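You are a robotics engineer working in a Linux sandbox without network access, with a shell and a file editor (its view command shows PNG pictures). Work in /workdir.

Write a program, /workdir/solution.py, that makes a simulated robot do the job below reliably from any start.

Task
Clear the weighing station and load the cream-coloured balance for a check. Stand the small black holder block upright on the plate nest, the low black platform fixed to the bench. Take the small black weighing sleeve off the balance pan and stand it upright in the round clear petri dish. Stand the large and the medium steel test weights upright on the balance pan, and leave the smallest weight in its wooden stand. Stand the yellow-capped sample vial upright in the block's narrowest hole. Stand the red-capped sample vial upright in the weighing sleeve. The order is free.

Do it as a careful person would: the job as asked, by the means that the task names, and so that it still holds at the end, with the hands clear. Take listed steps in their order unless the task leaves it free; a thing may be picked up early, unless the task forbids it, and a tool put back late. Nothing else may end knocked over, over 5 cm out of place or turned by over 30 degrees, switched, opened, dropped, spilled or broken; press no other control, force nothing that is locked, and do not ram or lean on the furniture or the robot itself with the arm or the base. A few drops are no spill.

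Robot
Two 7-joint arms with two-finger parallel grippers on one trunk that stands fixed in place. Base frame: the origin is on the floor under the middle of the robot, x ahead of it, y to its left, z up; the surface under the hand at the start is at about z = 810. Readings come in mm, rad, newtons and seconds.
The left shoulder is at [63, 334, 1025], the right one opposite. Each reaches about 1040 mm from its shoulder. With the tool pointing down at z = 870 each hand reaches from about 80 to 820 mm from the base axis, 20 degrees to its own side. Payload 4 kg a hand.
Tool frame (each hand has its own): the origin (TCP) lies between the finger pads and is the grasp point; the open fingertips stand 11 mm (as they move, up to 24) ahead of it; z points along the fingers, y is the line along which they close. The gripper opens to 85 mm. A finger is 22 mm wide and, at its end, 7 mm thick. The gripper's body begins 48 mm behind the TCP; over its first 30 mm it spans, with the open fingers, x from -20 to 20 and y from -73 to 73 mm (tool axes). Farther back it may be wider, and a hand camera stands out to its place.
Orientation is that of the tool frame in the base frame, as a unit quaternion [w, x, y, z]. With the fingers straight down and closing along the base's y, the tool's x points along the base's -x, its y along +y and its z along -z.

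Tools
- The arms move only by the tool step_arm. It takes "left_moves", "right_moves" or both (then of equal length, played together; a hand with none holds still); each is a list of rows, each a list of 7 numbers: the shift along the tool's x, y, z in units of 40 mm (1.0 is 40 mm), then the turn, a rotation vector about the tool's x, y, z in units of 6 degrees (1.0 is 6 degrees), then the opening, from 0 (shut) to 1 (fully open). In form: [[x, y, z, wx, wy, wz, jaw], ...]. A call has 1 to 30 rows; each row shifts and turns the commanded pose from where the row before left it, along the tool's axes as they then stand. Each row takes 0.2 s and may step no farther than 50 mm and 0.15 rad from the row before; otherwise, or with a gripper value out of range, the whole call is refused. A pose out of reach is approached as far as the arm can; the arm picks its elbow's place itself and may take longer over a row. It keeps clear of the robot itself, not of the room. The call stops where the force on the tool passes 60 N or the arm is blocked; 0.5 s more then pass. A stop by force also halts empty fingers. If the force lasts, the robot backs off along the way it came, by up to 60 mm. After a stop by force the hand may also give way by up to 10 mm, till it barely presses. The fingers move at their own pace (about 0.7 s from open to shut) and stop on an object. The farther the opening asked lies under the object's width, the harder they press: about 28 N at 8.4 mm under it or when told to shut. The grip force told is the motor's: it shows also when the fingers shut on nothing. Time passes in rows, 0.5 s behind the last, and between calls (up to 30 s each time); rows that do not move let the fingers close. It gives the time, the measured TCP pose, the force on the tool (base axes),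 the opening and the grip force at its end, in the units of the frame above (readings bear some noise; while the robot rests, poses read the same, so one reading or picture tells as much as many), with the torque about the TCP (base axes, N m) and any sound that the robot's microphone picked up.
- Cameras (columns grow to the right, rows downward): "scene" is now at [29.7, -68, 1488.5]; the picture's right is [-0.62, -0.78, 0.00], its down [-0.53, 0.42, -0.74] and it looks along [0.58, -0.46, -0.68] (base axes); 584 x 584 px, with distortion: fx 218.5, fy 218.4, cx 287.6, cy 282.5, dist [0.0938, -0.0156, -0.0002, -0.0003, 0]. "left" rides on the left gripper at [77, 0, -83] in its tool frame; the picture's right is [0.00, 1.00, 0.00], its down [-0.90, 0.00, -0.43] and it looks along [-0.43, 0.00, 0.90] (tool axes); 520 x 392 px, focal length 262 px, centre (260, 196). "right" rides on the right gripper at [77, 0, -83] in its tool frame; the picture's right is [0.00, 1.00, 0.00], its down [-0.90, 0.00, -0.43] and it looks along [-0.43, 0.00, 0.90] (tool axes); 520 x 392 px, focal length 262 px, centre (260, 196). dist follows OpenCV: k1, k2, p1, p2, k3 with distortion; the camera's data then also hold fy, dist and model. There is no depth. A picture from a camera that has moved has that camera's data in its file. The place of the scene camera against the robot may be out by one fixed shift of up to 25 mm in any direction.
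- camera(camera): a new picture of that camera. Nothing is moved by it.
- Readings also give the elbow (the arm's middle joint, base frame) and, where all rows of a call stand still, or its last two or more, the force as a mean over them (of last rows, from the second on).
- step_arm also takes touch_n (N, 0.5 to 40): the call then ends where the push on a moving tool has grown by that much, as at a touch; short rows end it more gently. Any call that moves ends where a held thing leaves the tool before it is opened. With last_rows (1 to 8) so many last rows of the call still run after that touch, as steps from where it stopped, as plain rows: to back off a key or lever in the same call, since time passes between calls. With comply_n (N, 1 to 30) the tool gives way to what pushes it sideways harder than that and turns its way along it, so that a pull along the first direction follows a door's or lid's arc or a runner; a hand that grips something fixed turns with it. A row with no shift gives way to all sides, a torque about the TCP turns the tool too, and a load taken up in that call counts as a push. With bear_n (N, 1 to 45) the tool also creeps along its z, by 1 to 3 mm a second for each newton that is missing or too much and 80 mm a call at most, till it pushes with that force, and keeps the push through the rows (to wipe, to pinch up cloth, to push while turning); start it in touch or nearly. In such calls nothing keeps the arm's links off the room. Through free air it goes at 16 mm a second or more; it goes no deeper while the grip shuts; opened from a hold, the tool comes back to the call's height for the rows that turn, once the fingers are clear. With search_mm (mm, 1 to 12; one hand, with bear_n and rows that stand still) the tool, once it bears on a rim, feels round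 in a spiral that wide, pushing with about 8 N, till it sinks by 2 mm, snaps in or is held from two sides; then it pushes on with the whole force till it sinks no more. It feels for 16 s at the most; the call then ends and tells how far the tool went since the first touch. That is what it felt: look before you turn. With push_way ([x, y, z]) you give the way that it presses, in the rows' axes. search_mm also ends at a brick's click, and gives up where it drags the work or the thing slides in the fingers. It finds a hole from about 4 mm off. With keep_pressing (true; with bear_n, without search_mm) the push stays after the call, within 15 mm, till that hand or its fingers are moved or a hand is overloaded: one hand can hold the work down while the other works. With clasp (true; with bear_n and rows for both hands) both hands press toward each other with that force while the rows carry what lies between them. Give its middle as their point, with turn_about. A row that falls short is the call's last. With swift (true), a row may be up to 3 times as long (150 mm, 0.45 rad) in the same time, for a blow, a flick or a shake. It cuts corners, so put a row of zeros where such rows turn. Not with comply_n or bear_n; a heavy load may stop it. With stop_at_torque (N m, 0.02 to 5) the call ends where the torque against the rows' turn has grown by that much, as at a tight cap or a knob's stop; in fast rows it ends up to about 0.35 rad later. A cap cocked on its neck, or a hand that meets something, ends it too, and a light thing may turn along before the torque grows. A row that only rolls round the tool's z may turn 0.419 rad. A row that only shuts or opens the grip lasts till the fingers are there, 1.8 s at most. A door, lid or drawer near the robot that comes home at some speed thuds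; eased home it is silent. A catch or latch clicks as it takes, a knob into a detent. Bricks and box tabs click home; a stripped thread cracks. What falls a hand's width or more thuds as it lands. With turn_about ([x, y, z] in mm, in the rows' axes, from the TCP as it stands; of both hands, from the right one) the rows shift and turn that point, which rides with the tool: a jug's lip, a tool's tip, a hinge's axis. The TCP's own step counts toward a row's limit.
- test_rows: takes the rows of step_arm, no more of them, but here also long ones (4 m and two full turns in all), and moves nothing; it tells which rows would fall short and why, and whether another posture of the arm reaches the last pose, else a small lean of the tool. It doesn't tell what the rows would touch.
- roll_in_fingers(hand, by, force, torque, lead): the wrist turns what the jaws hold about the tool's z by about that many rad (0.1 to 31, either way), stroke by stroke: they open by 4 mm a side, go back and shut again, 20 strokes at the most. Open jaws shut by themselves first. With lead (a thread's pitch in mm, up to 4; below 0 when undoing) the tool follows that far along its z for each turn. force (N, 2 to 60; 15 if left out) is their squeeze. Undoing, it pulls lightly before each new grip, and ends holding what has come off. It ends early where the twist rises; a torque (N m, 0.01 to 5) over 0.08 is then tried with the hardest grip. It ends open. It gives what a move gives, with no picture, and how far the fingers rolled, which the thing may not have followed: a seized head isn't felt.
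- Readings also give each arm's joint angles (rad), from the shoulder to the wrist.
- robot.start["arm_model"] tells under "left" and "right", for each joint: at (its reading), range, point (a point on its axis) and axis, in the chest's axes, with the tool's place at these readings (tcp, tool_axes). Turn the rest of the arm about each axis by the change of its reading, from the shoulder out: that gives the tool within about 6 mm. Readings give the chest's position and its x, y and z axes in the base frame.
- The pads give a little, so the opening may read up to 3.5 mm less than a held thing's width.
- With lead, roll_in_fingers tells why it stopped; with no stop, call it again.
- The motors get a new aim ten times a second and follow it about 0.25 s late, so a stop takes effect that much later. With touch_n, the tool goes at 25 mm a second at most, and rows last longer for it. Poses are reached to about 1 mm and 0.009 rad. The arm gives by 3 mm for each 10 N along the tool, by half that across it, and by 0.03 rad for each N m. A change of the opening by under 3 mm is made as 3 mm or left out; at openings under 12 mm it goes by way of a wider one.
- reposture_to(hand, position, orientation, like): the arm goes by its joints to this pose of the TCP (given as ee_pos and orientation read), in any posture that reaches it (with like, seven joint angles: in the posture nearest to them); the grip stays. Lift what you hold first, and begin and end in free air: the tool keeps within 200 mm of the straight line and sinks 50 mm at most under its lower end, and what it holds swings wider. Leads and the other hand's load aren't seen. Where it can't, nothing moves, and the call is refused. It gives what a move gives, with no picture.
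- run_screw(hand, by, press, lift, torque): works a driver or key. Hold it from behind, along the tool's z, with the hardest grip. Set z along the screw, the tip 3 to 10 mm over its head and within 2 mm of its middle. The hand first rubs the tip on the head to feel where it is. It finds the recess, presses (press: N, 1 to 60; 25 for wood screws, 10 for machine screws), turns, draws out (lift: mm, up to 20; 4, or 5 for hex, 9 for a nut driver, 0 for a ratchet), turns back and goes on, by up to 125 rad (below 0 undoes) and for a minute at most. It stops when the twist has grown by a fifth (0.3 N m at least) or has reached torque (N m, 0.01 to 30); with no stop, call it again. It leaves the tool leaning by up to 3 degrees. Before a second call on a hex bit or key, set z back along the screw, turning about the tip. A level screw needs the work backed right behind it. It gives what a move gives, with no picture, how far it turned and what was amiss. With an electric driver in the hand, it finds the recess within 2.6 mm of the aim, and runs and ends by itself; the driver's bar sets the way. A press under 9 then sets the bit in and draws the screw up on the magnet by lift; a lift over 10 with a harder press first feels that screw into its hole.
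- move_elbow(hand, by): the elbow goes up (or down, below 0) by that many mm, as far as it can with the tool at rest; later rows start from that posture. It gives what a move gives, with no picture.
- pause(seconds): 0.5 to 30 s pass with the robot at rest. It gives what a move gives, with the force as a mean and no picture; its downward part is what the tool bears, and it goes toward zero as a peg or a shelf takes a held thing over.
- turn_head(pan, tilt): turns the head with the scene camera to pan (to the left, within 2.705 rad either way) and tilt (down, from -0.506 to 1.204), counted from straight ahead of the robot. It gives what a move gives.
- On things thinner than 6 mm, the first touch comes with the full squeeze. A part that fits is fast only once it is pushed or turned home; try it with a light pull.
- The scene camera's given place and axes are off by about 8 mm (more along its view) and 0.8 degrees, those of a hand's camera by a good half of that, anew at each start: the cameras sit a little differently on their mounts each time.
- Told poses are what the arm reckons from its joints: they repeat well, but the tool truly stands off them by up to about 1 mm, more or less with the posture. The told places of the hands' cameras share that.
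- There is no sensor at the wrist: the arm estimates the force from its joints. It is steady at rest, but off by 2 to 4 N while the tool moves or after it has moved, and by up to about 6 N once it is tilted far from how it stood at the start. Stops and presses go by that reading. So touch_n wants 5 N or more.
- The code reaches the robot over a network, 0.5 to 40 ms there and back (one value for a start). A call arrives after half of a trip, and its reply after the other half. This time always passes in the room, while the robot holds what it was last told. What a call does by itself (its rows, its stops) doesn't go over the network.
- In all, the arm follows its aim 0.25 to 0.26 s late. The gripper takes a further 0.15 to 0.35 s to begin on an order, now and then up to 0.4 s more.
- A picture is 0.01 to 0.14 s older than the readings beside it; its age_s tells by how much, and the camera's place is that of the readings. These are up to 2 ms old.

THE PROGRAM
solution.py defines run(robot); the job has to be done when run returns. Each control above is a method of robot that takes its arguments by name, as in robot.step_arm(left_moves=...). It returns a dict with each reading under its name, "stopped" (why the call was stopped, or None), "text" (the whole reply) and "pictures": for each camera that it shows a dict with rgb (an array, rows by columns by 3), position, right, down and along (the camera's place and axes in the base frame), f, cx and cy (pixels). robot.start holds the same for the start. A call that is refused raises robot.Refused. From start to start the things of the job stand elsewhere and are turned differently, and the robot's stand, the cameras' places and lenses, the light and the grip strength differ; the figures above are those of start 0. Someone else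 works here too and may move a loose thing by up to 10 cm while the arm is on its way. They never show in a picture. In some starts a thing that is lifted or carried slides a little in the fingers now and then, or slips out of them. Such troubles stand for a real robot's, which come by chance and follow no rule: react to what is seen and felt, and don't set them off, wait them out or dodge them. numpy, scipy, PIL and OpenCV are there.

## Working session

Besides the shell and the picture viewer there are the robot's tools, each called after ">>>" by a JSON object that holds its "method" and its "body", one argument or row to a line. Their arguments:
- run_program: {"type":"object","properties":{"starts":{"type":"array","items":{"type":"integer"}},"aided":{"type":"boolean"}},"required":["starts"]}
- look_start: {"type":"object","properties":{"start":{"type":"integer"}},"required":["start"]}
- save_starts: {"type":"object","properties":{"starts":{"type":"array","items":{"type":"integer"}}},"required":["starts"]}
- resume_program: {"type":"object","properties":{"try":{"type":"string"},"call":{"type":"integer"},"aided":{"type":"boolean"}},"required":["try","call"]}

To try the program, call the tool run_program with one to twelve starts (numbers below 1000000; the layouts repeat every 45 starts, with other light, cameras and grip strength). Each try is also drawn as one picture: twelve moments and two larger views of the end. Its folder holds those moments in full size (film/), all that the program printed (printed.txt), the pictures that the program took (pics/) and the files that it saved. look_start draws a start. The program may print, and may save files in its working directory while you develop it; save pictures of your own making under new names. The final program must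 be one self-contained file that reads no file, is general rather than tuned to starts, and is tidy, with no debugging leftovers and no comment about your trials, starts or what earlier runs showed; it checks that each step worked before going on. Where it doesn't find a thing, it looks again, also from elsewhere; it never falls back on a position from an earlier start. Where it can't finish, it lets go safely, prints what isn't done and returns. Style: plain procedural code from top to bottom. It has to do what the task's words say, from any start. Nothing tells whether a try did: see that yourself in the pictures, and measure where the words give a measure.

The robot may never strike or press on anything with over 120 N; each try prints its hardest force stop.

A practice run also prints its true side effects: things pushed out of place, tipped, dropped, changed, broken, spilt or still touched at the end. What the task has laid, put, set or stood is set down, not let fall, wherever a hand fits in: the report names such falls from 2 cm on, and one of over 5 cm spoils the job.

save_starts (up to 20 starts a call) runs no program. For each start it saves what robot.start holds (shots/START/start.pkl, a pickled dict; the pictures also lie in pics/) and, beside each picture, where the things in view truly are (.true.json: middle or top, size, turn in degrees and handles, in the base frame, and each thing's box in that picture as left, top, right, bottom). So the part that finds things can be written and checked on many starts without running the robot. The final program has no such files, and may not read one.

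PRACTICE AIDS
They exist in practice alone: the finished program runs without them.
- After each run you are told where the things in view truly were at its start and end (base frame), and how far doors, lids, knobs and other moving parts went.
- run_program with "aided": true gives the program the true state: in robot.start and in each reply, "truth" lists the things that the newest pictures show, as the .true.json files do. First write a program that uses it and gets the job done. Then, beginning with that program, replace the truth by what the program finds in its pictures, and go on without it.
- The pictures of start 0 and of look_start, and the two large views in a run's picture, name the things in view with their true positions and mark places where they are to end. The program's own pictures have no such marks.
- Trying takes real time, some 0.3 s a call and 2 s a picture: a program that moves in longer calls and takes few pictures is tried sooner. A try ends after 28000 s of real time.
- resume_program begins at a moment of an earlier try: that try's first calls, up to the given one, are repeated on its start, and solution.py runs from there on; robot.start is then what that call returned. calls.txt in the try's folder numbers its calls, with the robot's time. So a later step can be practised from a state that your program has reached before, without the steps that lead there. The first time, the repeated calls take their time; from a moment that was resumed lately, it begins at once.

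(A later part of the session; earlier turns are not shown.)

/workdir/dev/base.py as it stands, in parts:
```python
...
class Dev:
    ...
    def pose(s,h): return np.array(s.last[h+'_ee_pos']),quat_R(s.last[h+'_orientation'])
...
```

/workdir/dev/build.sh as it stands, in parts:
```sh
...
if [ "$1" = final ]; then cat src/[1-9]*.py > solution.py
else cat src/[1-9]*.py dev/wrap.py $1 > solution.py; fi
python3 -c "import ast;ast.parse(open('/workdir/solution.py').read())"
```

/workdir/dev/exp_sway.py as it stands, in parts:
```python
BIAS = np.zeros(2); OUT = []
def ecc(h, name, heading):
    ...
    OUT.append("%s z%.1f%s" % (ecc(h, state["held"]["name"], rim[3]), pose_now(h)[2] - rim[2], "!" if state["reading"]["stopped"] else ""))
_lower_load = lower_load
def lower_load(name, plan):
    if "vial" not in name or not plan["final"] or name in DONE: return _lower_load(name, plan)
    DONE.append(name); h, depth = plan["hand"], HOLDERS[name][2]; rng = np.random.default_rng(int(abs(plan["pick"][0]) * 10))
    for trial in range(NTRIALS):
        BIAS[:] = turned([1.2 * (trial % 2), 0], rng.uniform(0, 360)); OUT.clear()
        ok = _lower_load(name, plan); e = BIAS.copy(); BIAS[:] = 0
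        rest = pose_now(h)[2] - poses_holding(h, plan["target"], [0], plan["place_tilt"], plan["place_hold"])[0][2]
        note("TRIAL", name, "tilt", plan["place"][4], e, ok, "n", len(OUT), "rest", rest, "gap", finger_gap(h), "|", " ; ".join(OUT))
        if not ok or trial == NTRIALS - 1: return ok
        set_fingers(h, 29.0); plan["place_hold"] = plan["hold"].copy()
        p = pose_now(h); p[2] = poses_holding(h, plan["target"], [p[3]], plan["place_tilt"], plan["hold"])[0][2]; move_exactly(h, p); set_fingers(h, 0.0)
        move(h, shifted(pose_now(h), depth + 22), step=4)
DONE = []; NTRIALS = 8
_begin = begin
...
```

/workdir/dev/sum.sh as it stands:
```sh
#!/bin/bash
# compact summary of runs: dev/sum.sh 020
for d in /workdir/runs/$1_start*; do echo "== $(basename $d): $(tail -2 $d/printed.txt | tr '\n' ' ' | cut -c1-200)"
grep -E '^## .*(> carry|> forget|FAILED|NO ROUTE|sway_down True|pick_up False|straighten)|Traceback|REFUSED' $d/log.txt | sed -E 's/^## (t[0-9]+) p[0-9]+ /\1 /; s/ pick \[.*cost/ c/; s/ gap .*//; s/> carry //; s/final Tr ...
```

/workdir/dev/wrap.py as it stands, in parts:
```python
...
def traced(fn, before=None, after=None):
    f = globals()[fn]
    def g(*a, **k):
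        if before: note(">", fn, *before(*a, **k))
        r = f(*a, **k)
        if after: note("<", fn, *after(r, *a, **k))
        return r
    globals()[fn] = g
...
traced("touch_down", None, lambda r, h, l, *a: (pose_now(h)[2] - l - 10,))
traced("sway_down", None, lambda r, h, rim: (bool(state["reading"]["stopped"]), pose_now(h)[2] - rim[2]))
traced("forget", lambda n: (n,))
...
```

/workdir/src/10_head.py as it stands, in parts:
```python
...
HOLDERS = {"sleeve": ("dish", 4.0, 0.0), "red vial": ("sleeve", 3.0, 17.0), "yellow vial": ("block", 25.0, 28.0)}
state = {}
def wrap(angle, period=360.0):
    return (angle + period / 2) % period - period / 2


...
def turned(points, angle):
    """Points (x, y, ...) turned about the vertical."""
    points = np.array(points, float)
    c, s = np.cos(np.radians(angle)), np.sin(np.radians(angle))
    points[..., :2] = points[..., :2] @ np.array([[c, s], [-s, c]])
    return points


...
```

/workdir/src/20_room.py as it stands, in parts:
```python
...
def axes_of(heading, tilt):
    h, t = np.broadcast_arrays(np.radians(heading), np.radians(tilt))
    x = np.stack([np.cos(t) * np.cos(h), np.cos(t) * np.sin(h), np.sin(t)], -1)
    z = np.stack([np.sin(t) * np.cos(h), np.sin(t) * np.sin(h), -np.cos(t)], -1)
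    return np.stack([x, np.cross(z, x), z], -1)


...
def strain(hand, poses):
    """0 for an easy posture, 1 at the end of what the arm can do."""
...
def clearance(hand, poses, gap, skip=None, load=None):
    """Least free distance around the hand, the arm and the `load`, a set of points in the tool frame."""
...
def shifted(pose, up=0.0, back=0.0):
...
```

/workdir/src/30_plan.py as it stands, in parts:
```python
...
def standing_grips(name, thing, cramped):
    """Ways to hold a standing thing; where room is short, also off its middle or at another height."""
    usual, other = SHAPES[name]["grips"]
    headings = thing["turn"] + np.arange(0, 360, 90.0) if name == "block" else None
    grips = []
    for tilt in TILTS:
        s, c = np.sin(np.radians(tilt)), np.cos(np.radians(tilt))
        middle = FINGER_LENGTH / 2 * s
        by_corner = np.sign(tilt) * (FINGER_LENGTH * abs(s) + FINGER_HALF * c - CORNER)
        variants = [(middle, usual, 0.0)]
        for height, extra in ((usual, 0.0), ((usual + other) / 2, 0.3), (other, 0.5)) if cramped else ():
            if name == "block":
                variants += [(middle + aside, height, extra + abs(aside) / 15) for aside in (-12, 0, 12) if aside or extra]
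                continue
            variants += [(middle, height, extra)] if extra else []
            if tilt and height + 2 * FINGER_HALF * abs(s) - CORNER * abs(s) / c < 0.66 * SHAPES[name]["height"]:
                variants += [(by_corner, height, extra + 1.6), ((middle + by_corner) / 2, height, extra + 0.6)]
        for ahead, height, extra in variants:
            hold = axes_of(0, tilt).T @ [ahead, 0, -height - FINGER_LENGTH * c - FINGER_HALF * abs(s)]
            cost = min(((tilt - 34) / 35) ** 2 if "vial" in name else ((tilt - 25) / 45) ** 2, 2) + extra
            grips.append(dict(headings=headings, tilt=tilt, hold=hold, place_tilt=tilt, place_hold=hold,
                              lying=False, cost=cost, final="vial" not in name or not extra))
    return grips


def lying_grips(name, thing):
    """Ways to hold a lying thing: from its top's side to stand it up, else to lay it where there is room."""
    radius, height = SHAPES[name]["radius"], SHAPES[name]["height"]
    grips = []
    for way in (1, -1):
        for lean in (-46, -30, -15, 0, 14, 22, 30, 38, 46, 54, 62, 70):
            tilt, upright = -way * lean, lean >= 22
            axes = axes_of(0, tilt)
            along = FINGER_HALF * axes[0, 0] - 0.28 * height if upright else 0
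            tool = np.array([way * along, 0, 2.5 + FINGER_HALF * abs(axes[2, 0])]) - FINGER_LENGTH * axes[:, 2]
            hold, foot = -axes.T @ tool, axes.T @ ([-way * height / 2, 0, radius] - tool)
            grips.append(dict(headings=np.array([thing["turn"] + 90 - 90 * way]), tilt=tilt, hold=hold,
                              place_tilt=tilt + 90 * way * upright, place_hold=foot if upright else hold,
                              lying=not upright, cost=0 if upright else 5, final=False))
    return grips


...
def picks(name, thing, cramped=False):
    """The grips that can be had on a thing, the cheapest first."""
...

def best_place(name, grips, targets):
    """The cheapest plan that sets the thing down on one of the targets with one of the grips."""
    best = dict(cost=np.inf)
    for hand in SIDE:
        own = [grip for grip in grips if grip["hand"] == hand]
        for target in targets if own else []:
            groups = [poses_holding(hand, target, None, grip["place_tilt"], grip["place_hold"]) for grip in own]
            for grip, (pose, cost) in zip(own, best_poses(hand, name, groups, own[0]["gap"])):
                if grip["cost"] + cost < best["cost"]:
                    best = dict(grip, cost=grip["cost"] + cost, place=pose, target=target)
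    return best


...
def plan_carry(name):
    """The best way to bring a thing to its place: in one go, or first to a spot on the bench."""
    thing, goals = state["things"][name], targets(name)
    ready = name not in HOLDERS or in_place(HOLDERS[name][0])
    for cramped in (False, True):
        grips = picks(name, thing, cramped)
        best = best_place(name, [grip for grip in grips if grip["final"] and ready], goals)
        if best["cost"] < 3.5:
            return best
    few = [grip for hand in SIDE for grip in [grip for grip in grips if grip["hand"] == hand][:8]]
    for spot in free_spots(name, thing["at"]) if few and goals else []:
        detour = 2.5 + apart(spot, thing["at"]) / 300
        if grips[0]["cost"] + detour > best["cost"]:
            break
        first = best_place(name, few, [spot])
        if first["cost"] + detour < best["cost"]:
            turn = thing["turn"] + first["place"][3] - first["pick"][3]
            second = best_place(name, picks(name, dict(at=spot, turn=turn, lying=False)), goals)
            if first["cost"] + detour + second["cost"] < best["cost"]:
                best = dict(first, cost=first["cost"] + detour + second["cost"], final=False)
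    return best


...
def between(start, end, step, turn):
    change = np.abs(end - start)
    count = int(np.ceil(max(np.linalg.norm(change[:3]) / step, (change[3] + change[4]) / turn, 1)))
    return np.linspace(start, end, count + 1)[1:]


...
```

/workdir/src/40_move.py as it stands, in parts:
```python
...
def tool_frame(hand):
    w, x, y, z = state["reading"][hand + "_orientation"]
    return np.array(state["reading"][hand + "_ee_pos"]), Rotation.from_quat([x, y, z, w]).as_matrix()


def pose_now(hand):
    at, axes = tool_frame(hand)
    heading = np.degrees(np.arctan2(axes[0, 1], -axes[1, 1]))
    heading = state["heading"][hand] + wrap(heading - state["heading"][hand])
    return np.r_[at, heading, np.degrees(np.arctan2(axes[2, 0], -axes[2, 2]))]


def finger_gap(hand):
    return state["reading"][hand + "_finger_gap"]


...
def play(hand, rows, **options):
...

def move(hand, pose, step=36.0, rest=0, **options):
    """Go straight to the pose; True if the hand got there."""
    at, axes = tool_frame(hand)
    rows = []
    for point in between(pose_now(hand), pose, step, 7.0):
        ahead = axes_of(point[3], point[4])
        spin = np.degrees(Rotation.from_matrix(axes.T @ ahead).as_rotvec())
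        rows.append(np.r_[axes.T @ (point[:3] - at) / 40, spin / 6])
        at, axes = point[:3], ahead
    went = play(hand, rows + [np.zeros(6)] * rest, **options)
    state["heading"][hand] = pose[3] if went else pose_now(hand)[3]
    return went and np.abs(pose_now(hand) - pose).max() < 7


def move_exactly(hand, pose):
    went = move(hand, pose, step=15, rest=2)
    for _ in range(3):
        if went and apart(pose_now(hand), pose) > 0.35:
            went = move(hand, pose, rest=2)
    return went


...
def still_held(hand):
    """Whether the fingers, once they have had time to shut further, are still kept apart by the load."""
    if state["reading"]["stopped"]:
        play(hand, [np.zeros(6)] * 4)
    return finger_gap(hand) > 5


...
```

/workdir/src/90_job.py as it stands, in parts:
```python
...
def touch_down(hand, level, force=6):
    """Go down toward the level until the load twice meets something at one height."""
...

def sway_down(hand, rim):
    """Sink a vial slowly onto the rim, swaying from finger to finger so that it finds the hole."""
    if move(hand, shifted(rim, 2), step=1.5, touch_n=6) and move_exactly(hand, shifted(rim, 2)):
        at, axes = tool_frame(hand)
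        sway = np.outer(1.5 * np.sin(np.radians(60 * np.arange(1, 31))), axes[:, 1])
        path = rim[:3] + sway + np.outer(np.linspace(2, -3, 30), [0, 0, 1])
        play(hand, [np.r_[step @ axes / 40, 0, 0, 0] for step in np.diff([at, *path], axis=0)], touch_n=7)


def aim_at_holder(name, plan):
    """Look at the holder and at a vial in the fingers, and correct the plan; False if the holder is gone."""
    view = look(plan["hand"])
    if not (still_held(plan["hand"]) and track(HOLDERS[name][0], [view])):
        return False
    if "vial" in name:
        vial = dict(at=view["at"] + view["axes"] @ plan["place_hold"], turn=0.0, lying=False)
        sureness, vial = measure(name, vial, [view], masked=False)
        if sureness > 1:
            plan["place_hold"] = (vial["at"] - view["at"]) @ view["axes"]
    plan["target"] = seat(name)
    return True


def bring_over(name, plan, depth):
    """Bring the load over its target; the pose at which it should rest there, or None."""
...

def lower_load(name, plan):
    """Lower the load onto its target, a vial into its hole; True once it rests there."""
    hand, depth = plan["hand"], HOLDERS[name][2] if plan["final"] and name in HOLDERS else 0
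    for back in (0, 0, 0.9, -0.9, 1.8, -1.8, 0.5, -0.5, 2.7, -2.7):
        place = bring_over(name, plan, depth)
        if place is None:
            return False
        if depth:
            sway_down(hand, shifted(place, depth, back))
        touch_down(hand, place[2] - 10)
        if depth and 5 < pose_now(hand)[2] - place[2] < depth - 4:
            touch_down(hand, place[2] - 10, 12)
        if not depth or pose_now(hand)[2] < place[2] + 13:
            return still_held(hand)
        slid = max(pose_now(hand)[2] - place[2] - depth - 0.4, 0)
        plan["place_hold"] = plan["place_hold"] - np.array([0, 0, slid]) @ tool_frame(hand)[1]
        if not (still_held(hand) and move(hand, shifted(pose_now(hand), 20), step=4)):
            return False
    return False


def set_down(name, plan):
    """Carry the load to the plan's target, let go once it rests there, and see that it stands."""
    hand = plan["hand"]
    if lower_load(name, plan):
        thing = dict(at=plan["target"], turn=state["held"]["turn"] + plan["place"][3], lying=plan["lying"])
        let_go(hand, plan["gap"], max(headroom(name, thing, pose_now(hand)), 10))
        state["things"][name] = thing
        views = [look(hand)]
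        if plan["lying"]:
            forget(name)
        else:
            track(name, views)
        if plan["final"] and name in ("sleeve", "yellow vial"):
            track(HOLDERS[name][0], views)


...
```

```bash
cd /workdir; for s in 14 24 29 17 0 26; do echo == $s; grep -E "TRIAL" runs/025_start$s/log.txt | sed -E 's/^## //; s/ p[0-9]+ TRIAL//; s/ vial tilt//; s/\.00//g; s/ gap [0-9.]+//' | cut -c1-260; done; dev/sum.sh 025 | sed -E 's/t[0-9]+ < sway_down[^;]*;//g'
```

```text
== 14
t269 red 22 [0.0,0.0] True n 1 rest 3.42 | [0.3,-0.9]t1 z-4.6
t339 red 22 [0.8,0.9] True n 2 rest -0.96 | [0.9,3.5]t1 z-1.2 ; [-0.6,-1.3]t1 z-4.4
t381 red 22 [0.0,0.0] True n 1 rest -0.47 | [0.0,0.0]t0 z-3.9
t420 red 22 [1.0,0.6] True n 1 rest -0.46 | [1.9,0.7]t1 z-0.6
t460 red 22 [0.0,0.0] True n 1 rest -0.77 | [0.3,-0.9]t1 z-4.1
t783 red 22 [-1.2,-0.2] False n 10 rest 34.70 | [-2.8,-1.0]t1 z-1.1 ; [-1.6,1.6]t2 z0.5! ; [-2.8,-1.0]t2 z0.1 ; [-1.3,0.6]t3 z-0.2 ; [-6.3,-0.1]t8 z1.3 ; [-2.2,0.3]t8 z-0.4 ; [-5.4,0.2]t13 z0.1! ; [-4.8,1.5]t13 z0.2! ; [-9.5,-0.2]t13 z0.1 ; [-3.2,-0.1]t13 z-0.
t966 yellow 30 [0.0,0.0] True n 1 rest -0.37 | [-0.4,0.3]t2 z-2.6
t1244 yellow 30 [-0.1,1.2] False n 10 rest 46.42 | [-1.4,1.3]t2 z-0.6 ; [-2.4,0.3]t5 z-1.3 ; [-5.4,0.2]t10 z-1.2 ; [-5.4,1.2]t11 z-1.1 ; [-7.2,1.4]t14 z-0.7 ; [-5.9,1.7]t16 z-0.8 ; [-8.7,0.8]t19 z-0.8 ; [-8.5,1.0]t23 z-1.0 ; [-13.5,1.0]t25 z-1.3 ; [-7.4,0.0]t2
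== 24
t408 red 22 [0.0,0.0] True n 4 rest -0.99 | [-2.0,2.2]t0 z-1.2 ; [-0.5,3.6]t1 z-1.0 ; [-2.0,2.2]t1 z-1.3 ; [0.0,0.0]t1 z-5.3
t476 red 22 [0.1,1.2] True n 2 rest 0.03 | [-0.6,2.2]t0 z-0.5 ; [0.0,0.0]t1 z-0.3!
t517 red 22 [0.0,0.0] True n 1 rest 0.13 | [-0.7,-0.7]t1 z-0.4!
t558 red 22 [0.9,-0.8] True n 1 rest -0.08 | [-0.7,-0.7]t0 z-5.5
t623 red 22 [0.0,0.0] True n 2 rest -0.26 | [-0.7,0.7]t0 z-0.2! ; [-0.7,0.7]t0 z-4.4
t689 red 22 [-1.1,-0.4] True n 2 rest -0.67 | [-1.4,0.1]t0 z-0.9 ; [-1.5,-1.3]t0 z-0.7!
t729 red 22 [0.0,0.0] True n 1 rest -0.79 | [0.7,-0.7]t0 z-4.5
t766 red 22 [0.3,-1.2] True n 1 rest -0.08 | [0.0,0.0]t1 z-4.2
t947 yellow 30 [0.0,0.0] True n 6 rest 0.40 | [-2.1,-0.1]t0 z1.1! ; [-1.1,0.9]t0 z0.4! ; [-2.1,0.9]t1 z0.2 ; [-0.1,0.9]t1 z0.2 ; [-4.1,-0.1]t1 z0.4 ; [0.9,-0.1]t1 z-1.7
t1012 yellow 30 [0.4,1.1] True n 2 rest 0.32 | [-1.1,2.9]t1 z0.3 ; [-0.1,0.6]t0 z-1.9
t1128 yellow 30 [0.0,0.0] True n 4 rest 0.50 | [-1.1,0.9]t0 z0.3! ; [-1.1,-0.1]t0 z0.3 ; [-2.1,0.9]t1 z0.5 ; [-0.1,0.9]t0 z-1.2
t1195 yellow 30 [1.2,-0.1] True n 2 rest -0.28 | [0.9,-0.4]t1 z-0.4 ; [0.9,-1.4]t0 z-1.2
t1314 yellow 30 [0.0,0.0] True n 4 rest -0.18 | [-1.1,0.9]t1 z-0.3 ; [-1.1,-0.1]t0 z-0.2 ; [-2.0,0.2]t1 z-0.2 ; [-0.0,0.2]t1 z-0.4
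t1381 yellow 30 [1.1,0.5] True n 2 rest -0.08 | [-1.1,0.9]t0 z-0.1 ; [-0.1,0.9]t0 z-1.6
t1552 yellow 30 [0.0,0.0] True n 6 rest 0.12 | [-1.1,0.9]t0 z0.0 ; [-1.0,2.2]t1 z0.2! ; [-1.0,1.5]t0 z-0.2 ; [-1.0,0.5]t0 z0.0! ; [-3.0,-0.5]t0 z0.1 ; [-0.1,-1.1]t0 z-2.6
t1829 yellow 30 [-1.2,0.1] True n 10 rest 0.32 | [-2.0,2.2]t0 z0.0 ; [-2.0,0.5]t0 z0.1 ; [-4.0,-0.5]t0 z0.2 ; [-1.0,0.5]t0 z0.1! ; [-4.0,0.5]t1 z0.0 ; [-1.0,-0.5]t1 z-0.1 ; [-3.0,0.5]t1 z0.0 ; [-1.0,0.8]t1 z0.0 ; [-5.0,-0.2]t0 z0.0 ; [-1.0,-1.5]t1 z-2.1
== 29
t266 red 30 [0.0,0.0] True n 1 rest -0.59 | [-1.0,-0.1]t1 z-1.9
t403 red 30 [-0.8,0.9] True n 4 rest -0.78 | [-0.4,3.0]t0 z-0.6 ; [-2.3,2.7]t1 z-0.6 ; [-2.5,3.7]t1 z-0.6 ; [0.0,0.0]t0 z-1.7
t442 red 30 [0.0,0.0] True n 1 rest -0.59 | [0.0,0.0]t1 z-1.8
t480 red 30 [0.4,1.1] True n 1 rest -0.78 | [0.1,-1.0]t1 z-1.4
t521 red 30 [0.0,0.0] True n 1 rest -0.99 | [0.1,-1.0]t0 z-2.5
t559 red 30 [1.2,0.1] True n 1 rest -0.18 | [0.1,-1.0]t0 z-2.4
t595 red 30 [0.0,0.0] True n 1 rest -0.18 | [0.0,0.0]t1 z-1.6
t633 red 30 [0.5,-1.1] True n 1 rest -0.48 | [-0.9,-1.1]t0 z-1.8
t738 yellow 54 [0.0,0.0] True n 1 rest 0.50 | [0.2,-0.8]t1 z-1.7
t779 yellow 54 [-0.4,-1.1] True n 1 rest -0.70 | [-0.3,0.3]t1 z-3.2
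t816 yellow 54 [0.0,0.0] True n 1 rest 0.20 | [-0.4,-0.4]t1 z-2.3
t858 yellow 54 [1.1,-0.5] True n 1 rest -0.20 | [0.4,-0.2]t1 z-2.4
t897 yellow 54 [0.0,0.0] True n 1 rest -0.10 | [1.1,0.1]t0 z-2.1
t931 yellow 54 [-0.4,-1.1] True n 1 rest -0.20 | [-0.3,0.3]t1 z-1.8
t997 yellow 54 [0.0,0.0] True n 2 rest -0.10 | [0.4,0.2]t1 z-0.4 ; [0.4,0.2]t1 z-2.8
t1035 yellow 54 [-0.8,0.9] True n 1 rest -0.30 | [-0.5,-0.7]t1 z-2.1
== 17
t393 yellow 30 [0.0,0.0] True n 2 rest 0.50 | [1.2,-1.2]t1 z0.8! ; [-0.0,-0.5]t0 z-4.6
t433 yellow 30 [-0.9,0.8] True n 1 rest -0.09 | [-1.2,0.2]t1 z-2.2
t474 yellow 30 [0.0,0.0] True n 1 rest 0.21 | [-1.2,-0.1]t1 z-1.9
t510 yellow 30 [1.2,-0.1] True n 1 rest 0.02 | [-0.0,-0.8]t0 z-3.1
t638 yellow 30 [0.0,0.0] True n 4 rest 0.40 | [-1.0,-1.1]t0 z0.3 ; [-1.2,-0.1]t1 z0.3 ; [-1.9,-1.3]t0 z0.3 ; [1.0,-0.6]t1 z0.2
t760 yellow 30 [-1.1,-0.4] True n 4 rest -0.28 | [-3.2,-0.6]t1 z-0.4! ; [-4.1,-0.9]t1 z-0.4! ; [-4.1,-0.9]t1 z-0.5 ; [-1.2,-0.1]t1 z-2.0
t794 yellow 30 [0.0,0.0] True n 1 rest -0 | [-1.2,0.2]t1 z-1.8
t970 yellow 30 [-0.5,-1.1] True n 6 rest 0.30 | [-2.9,-1.3]t1 z-0.3 ; [-2.0,-1.0]t1 z-0.2 ; [-2.9,-1.3]t0 z0.8! ; [-1.7,-2.0]t1 z0.4 ; [-5.1,-0.8]t1 z0.1 ; [-0.0,-0.2]t1 z-1.8
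t1161 red -30 [0.0,0.0] True n 5 rest -0.08 | [2.2,4.5]t1 z-0.3 ; [1.3,0.5]t1 z-0.1 ; [1.3,2.7]t3 z-0.1 ; [3.6,0.5]t3 z-0.4 ; [0.0,0.0]t3 z-0.6!
t1330 red -30 [0.8,0.9] True n 5 rest -0.19 | [3.1,1.8]t0 z-0.2 ; [1.8,1.4]t0 z-0.2 ; [2.6,3.2]t0 z-0.1 ; [3.1,1.8]t0 z-0.1 ; [0.4,0.9]t0 z-0.1
t1429 red -30 [0.0,0.0] True n 3 rest -0.48 | [4.0,1.4]t0 z-0.4 ; [2.7,0.9]t0 z-0.4 ; [-0.4,-0.9]t1 z-1.9
t1648 red -30 [-0.8,0.9] True n 7 rest 0.30 | [2.6,3.2]t1 z-0.6 ; [3.5,2.7]t0 z-0.4 ; [1.3,2.7]t0 z-0.7 ; [3.1,1.8]t0 z-0.5 ; [1.3,0.5]t0 z-0.6 ; [-0.9,2.7]t1 z0.4 ; [0.0,0.0]t1 z-2.6
t1806 red -30 [0.0,0.0] True n 5 rest 0.10 | [4.0,1.4]t0 z-0.9 ; [4.0,1.4]t0 z0.4 ; [-0.0,2.2]t1 z0.4 ; [1.3,0.5]t1 z-0.0 ; [-1.3,-0.5]t1 z-1.4
t2096 red -30 [1.0,-0.6] True n 9 rest 0.20 | [4.5,0.1]t1 z-0.5 ; [4.9,1.0]t0 z-0.6 ; [3.6,-1.7]t1 z-0.4 ; [6.3,-0.8]t1 z-0.4 ; [2.7,-1.3]t1 z-0.5 ; [5.8,0.5]t0 z-0.5 ; [4.5,0.1]t1 z-0.7 ; [6.3,-3.1]t1 z1.1 ; [-0.4,-0.9]t0 z-2.5
t2420 red -30 [0.0,0.0] False n 10 rest 36.02 | [5.4,-0.4]t1 z-0.9 ; [3.6,-1.7]t1 z-0.9 ; [4.5,0.1]t1 z-1.0 ; [6.3,-0.8]t1 z-1.0 ; [3.1,-0.4]t1 z-1.1 ; [6.2,1.4]t0 z-0.9 ; [4.9,1.0]t0 z-1.0 ; [5.8,-1.7]t1 z-0.9 ; [2.7,0.9]t0 z-1.2 ; [8.0,0.5]t0 z-1.0
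== 0
t255 red 22 [0.0,0.0] True n 1 rest 1.11 | [0.0,0.0]t0 z-3.9
t457 red 22 [-1.2,-0.1] True n 6 rest 1.10 | [-1.2,1.6]t0 z1.3 ; [-2.8,0.3]t3 z0.0 ; [-4.4,-0.9]t5 z0.0 ; [-2.2,-0.5]t5 z-0.1 ; [-6.4,0.0]t5 z2.5! ; [-1.4,0.2]t6 z-0.3
t498 red 22 [0.0,0.0] True n 1 rest -0.28 | [0.0,0.0]t0 z-3.5
t572 red 22 [-1.2,0.1] True n 2 rest 1.83 | [-1.6,-1.2]t0 z-0.5 ; [0.6,-0.8]t2 z-4.6
t613 red 22 [0.0,0.0] True n 1 rest -0.37 | [0.6,-0.8]t0 z-4.3
t650 red 22 [-0.5,1.1] True n 1 rest -0.47 | [0.0,0.0]t0 z-4.4
t685 red 22 [0.0,0.0] True n 1 rest 0.15 | [-0.2,-1.4]t0 z-4.4
t748 red 22 [1.0,0.7] True n 2 rest 1.13 | [0.6,-0.8]t1 z-0.2 ; [-0.2,-1.4]t0 z-4.0
t839 yellow 30 [0.0,0.0] True n 1 rest 0.59 | [-1.0,0.9]t4 z-0.4
t1020 yellow 30 [-1.2,-0.1] True n 6 rest 0.50 | [-2.4,-0.8]t0 z0.1 ; [-2.7,-1.8]t0 z0.0 ; [-3.4,-0.6]t0 z0.1 ; [-1.5,-1.0]t0 z0.2 ; [-4.4,-0.3]t0 z0.2 ; [-0.3,-0.3]t1 z-2.1
t1144 yellow 30 [0.0,0.0] True n 4 rest 1.45 | [-1.5,-1.0]t0 z-0.4 ; [-0.0,0.7]t1 z-0.7 ; [-2.2,0.2]t1 z-0.4 ; [-0.5,-1.3]t1 z-2.4
t1258 yellow 30 [-1.2,-0.3] True n 4 rest 0.50 | [-2.4,-0.8]t0 z0.3 ; [-2.7,-1.8]t0 z0.4! ; [-3.6,-1.5]t0 z0.3! ; [-0.3,-0.3]t0 z-2.0
t1268 yellow 30 [0.0,0.0] False n 0 rest 56.32 | 
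== 26
t344 yellow 30 [0.0,0.0] True n 2 rest 1.12 | [-0.7,-1.4]t1 z0.2 ; [0.6,-1.1]t0 z-2.0
t410 yellow 30 [-1.1,-0.6] True n 2 rest 0.60 | [-1.6,-0.5]t1 z0.4 ; [-0.3,-0.2]t1 z-2.1
t450 yellow 30 [0.0,0.0] True n 1 rest -0.08 | [0.9,-1.0]t2 z-0.4
t511 yellow 30 [0.8,-0.9] True n 2 rest 0.09 | [-0.9,-0.4]t1 z-0.0 ; [0.3,-0.1]t0 z-1.4
t544 yellow 30 [0.0,0.0] True n 1 rest 0.42 | [-0.8,0.7]t1 z-1.4
t586 yellow 30 [0.9,0.8] True n 1 rest 0.34 | [-0.2,0.8]t0 z-2.9
t624 yellow 30 [0.0,0.0] True n 1 rest -0.10 | [0.2,-1.2]t1 z-2.5
t660 yellow 30 [0.8,-0.9] True n 1 rest 0.13 | [0.0,-0.2]t0 z-2.5
t720 red -30 [0.0,0.0] True n 1 rest 0.09 | [-0.1,-1.0]t0 z-2.0
t1028 red -30 [1.0,-0.6] False n 10 rest 37.30 | [6.0,-0.6]t0 z-0.9 ; [6.0,-0.6]t0 z-0.7 ; [6.0,-0.6]t0 z-0.7 ; [8.2,1.2]t1 z-0.8 ; [3.1,0.7]t0 z-0.8 ; [8.1,0.2]t1 z-0.9 ; [5.0,-0.5]t0 z-0.9 ; [8.0,-0.8]t0 z-0.7 ; [3.1,0.7]t0 z0.1 ; [4.0,-0.4]t0 z0.2
== 025_start0: Not done: large weight is not in its place; medium weight is not in its place. sim 1476 s, cpu 68 s, 97 pictures, tries 0213991 
t121 sleeve right c 0.04 ;t166 block right c 0.30 ;t189 TRAVEL FAILED right [439.8,-714.3,917.9,5.3,38.0] [751.;t201 red vial right c 1.57 ;t753 block right c 0.02 ;t795 yellow vial right c 1.38 ;t1372 yellow vial right c 5.83 ASIDE;t1414 yellow vial right c 0.54 ;
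== 025_start14: Not done: large weight is not in its place; medium weight is not in its place. sim 1467 s, cpu 54 s, 93 pictures, tries 0124992 
t149 sleeve right c 0.05 ;t160 > forget sleeve;t160 < pick_up False 34.00;t160 > forget sleeve;t176 sleeve right c 0.06 ;t221 red vial right c 1.02 ;t806 > forget red vial;t817 red vial right c 0.06 ;t872 block right c 4.55 ;t913 yellow vial right c 0.54 ;t1269 > forget yellow vial;t1298 yellow vial right c 10.74 ASIDE;t1337 > forget yellow vial;t1359 yellow vial right c 4.78 ASIDE;t1404 yellow vial right c 0.57 ;
== 025_start17: Not done: large weight is not in its place; medium weight is not in its place. sim 2503 s, cpu 52 s, 114 pictures, tries 0121991 
t13 > straighten_arm left;t215 > straighten_arm left;t229 sleeve right c 0.07 ;t275 block right c 0.43 ;t314 yellow vial right c 0.55 ;t974 red vial right c 2.88 ;t2443 red vial right c 0.05 ;
== 025_start24: Not done: large weight is not in its place; medium weight is not in its place. sim 1836 s, cpu 47 s, 88 pictures, tries 0111991 
t22 > straighten_arm right;t191 sleeve right c 0.49 ;t233 block right c 0.76 ;t270 red vial right c 0.27 ;t770 yellow vial right c 0.54 ;
== 025_start26: Not done: large weight is not in its place; medium weight is not in its place. sim 1114 s, cpu 41 s, 64 pictures, tries 0121991 
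t193 sleeve right c 0.03 ;t233 block right c 0.08 ;t272 yellow vial right c 0.55 ;t664 red vial right c 2.70 ;t1050 red vial right c 0.07 ;
== 025_start29: Not done: large weight is not in its place; medium weight is not in its place. sim 1046 s, cpu 40 s, 58 pictures, tries 0111991 
t167 sleeve right c 0.06 ;t208 red vial right c 0.25 ;t638 block right c 0.25 ;t681 yellow vial right c 1.42 ;
```

```bash
cd /workdir; python3 - <<'EOF'
p='src/40_move.py'; s=open(p).read()
a=s.index('def move(hand'); b=s.index('def move_exactly')
s=s[:a]+'''def steer(hand, frames, **options):
    """Take the tool through these frames (place, axes), one in each row."""
    frames = [tool_frame(hand), *frames]
    return play(hand, [np.r_[(end - start) @ axes / 40, np.degrees(Rotation.from_matrix(axes.T @ ahead).as_rotvec()) / 6]
                       for (start, axes), (end, ahead) in zip(frames, frames[1:])], **options)


def move(hand, pose, step=36.0, rest=0, **options):
    """Go straight to the pose; True if the hand got there."""
    poses = [*between(pose_now(hand), pose, step, 7.0)] + [pose] * rest
    went = steer(hand, [(point[:3], axes_of(point[3], point[4])) for point in poses], **options)
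    state["heading"][hand] = pose[3] if went else pose_now(hand)[3]
    return went and np.abs(pose_now(hand) - pose).max() < 7


'''+s[b:]
open(p,'w').write(s)

p='src/90_job.py'; s=open(p).read()
a=s.index('def sway_down'); b=s.index('def aim_at_holder')
s=s[:a]+'''def leaning(rim, foot, side, start, end, count):
    """Frames that take a vial from one (lean, aside, up) to another, counted from where it stands on the rim."""
    upright = axes_of(rim[3], rim[4])
    across = side * upright[:, 1]
    edge, frames = foot + 7.5 * across, []
    for lean, aside, up in np.linspace(start, end, count + 1)[1:]:
        roll = Rotation.from_rotvec(np.radians(lean) * np.cross([0, 0, 1], across)).as_matrix()
        frames.append((edge + aside * across + [0, 0, up] + roll @ (rim[:3] - edge), roll @ upright))
    return frames


def hook_in(hand, rim, foot):
    """Dip the low edge of a leaning vial into its hole, bring it to the far wall and right it there; True if it went in."""
    asides = rim + np.outer([45, -45], np.r_[axes_of(rim[3], 0)[:, 1], 0, 0])
    side = 1 - 2 * np.argmin(strain(hand, asides) - np.minimum(clearance(hand, asides, finger_gap(hand)), 30) / 30)
    lean, back, over, sink, force = HOOK
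    high = pose_now(hand)[2] - rim[2]
    steer(hand, leaning(rim, foot, side, [0, 0, high], [lean, -back, high], 4))
    level = pose_now(hand)[2] - high
    steer(hand, leaning(rim, foot, side, [lean, -back, high], [lean, -back, -5], 25), touch_n=6)
    up = pose_now(hand)[2] - level
    if up < 1 and still_held(hand):
        steer(hand, leaning(rim, foot, side, [lean, -back, up], [lean, over, up - sink], 8))
        if steer(hand, leaning(rim, foot, side, [lean, over, up - sink], [0, over - 0.6, -6], 12), touch_n=force):
            return True, up
    steer(hand, leaning(rim, foot, side, [lean, 0, up + 3], [0, 0, up + 12], 3))
    return False, up


HOOK = [12, 2, 1.5, 2.5, 10]


'''+s[b:]
a=s.index('def lower_load'); b=s.index('def set_down')
s=s[:a]+'''def lower_load(name, plan):
    """Lower the load onto its target, a vial into its hole; True once it rests there."""
    hand, depth = plan["hand"], HOLDERS[name][2] if plan["final"] and name in HOLDERS else 0
    for back in (0, 0, 1, -1, 0):
        place = bring_over(name, plan, depth)
        if place is None:
            return False
        rim = shifted(place, depth, back)
        went, up = hook_in(hand, rim, plan["target"] + rim[:3] - place[:3]) if depth else (True, 0)
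        if went:
            touch_down(hand, place[2] - 10)
            if depth and 5 < pose_now(hand)[2] - place[2] < depth - 4:
                touch_down(hand, place[2] - 10, 12)
            if not depth or pose_now(hand)[2] < place[2] + 13:
                return still_held(hand)
        if up > 1:
            plan["place_hold"] = plan["place_hold"] - np.array([0, 0, up]) @ tool_frame(hand)[1]
        if not (still_held(hand) and move(hand, shifted(pose_now(hand), 20), step=4)):
            return False
    return False


'''+s[b:]
open(p,'w').write(s)

p='src/30_plan.py'; s=open(p).read()
s=s.replace('''                              lying=False, cost=cost, final="vial" not in name or not extra))''','''                              lying=False, cost=cost, risk=risk))''')
s=s.replace('''            grips.append(dict(headings=headings, tilt=tilt''','''            risk = 0 if "vial" not in name else np.inf if extra else 6 * (tilt < 10)
            grips.append(dict(headings=headings, tilt=tilt''')
s=s.replace('''cost=0 if upright else 5, final=False))''','''cost=0 if upright else 5, risk=np.inf))''')
s=s.replace('''        best = best_place(name, [grip for grip in grips if grip["final"] and ready], goals)''','''        best = best_place(name, finishing(grips), goals if ready else [])''')
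s=s.replace('''best_place(name, picks(name, dict(at=spot, turn=turn, lying=False)), goals)''','''best_place(name, finishing(picks(name, dict(at=spot, turn=turn, lying=False))), goals)''')
s=s.replace('''def best_place(name, grips, targets):''','''def finishing(grips):
    """The grips with which the thing can go to its end place; the risk of missing that adds to their cost."""
    return [dict(grip, cost=grip["cost"] + grip["risk"], final=True) for grip in grips if np.isfinite(grip["risk"])]


def best_place(name, grips, targets):''')
open(p,'w').write(s)
p='dev/wrap.py'; s=open(p).read()
s=s.replace('''traced("sway_down", None, lambda r, h, rim: (bool(state["reading"]["stopped"]), pose_now(h)[2] - rim[2]))''','''traced("hook_in", None, lambda r, h, rim, foot: (r[0], r[1], pose_now(h)[2] - rim[2]))''')
open(p,'w').write(s)
p='dev/exp_sway.py'; s=open(p).read()
a=s.index('_sway = '); b=s.index('_lower_load = ')
s=s[:a]+'''_hook = hook_in
def hook_in(h, rim, foot):
    d = np.r_[turned(BIAS, rim[3]), 0]; e0 = ecc(h, state["held"]["name"], rim[3])
    r = _hook(h, rim + np.r_[d, 0, 0], foot + d)
    OUT.append("%s up%.1f z%.1f%s" % (e0, r[1], pose_now(h)[2] - rim[2], "" if r[0] else "!")); return r
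VARIANTS = [[12, 2, 1.5, 2.5, 10], [17, 2.2, 1.2, 1.0, 8]]
'''+s[b:]
s=s.replace("1.2 * (trial % 2)","1.3 * (trial > 1)").replace("OUT.clear()","OUT.clear(); HOOK[:] = VARIANTS[trial % 2]").replace('plan["place"][4], e,','plan["place"][4], "V%d" % (trial % 2), e,').replace("NTRIALS = 8","NTRIALS = 10")
open('dev/exp_hook.py','w').write(s)
EOF
dev/build.sh dev/exp_hook.py; sed -i 's/sway_down True/hook_in False/' dev/sum.sh; cat dev/offplan.py; python3 dev/offplan.py "[17,26,0]"
```

```text
import sys,time; sys.path.insert(0,'/workdir/dev')
from layouts import layout
exec(''.join(open('/workdir/src/'+f).read() for f in ['10_head.py','20_room.py','30_plan.py']))
np.set_printoptions(suppress=True,precision=1,linewidth=200)
NM={'block':'block','sleeve':'sleeve','w100':'large weight','w50':'medium weight','yellow':'yellow vial','red':'red vial','dish':'dish'}
def setup(s):
    L=layout(s); state.update(bench=np.r_[L['nest'][0][:2],L['nest'][1]],things={},failed=[])
    for k,n in NM.items():
        if k in L: state['things'][n]=dict(at=np.r_[L[k][0][:2],PAN_Z if k=='sleeve' else BENCH_Z],turn=L[k][1],lying=False)
    if 'dish' not in L: state['things']['dish']=dict(at=from_bench([250,50,810]),turn=0,lying=False)
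    if 'sleeve' not in L: state['things']['sleeve']=dict(at=from_bench([*PAN,PAN_Z]),turn=0,lying=False)
if __name__=='__main__':
  for s in eval(sys.argv[1]):
    setup(s); T=state['things']; out=[]; t0=time.time(); state['tries']={n:0 for n in SHAPES}
    for _ in range(12):
        n,p=next_carry()
        if n is None: break
        th=T.pop(n); load=(corners_of(n,th)-p['pick'][:3])@axes_of(*p['pick'][3:])
        r=route(p['hand'],shifted(p['pick'],15),shifted(p['place'],50),SHAPES[n]['width'],load)
        if p['cost']>2.5 or r is None: out.append(f"{n[:3]}:{p['hand'][0]}{p['pick'][4]:.0f}/{p['cost']:.1f}"+('' if p['final'] else 'R')+(' NOROUTE' if r is None else ''))
        T[n]=dict(at=p['target'],turn=th['turn']+p['place'][3]-p['pick'][3],lying=False)
    out+=['FAIL '+n for n in T if not in_place(n)]
    if out: print(s,int(state['bench'][2]),' '.join(out),'%.0fs'%(time.time()-t0),flush=True)
17 0 red:l30/4.0R 4s
26 0 red:r22/3.9 3s
```

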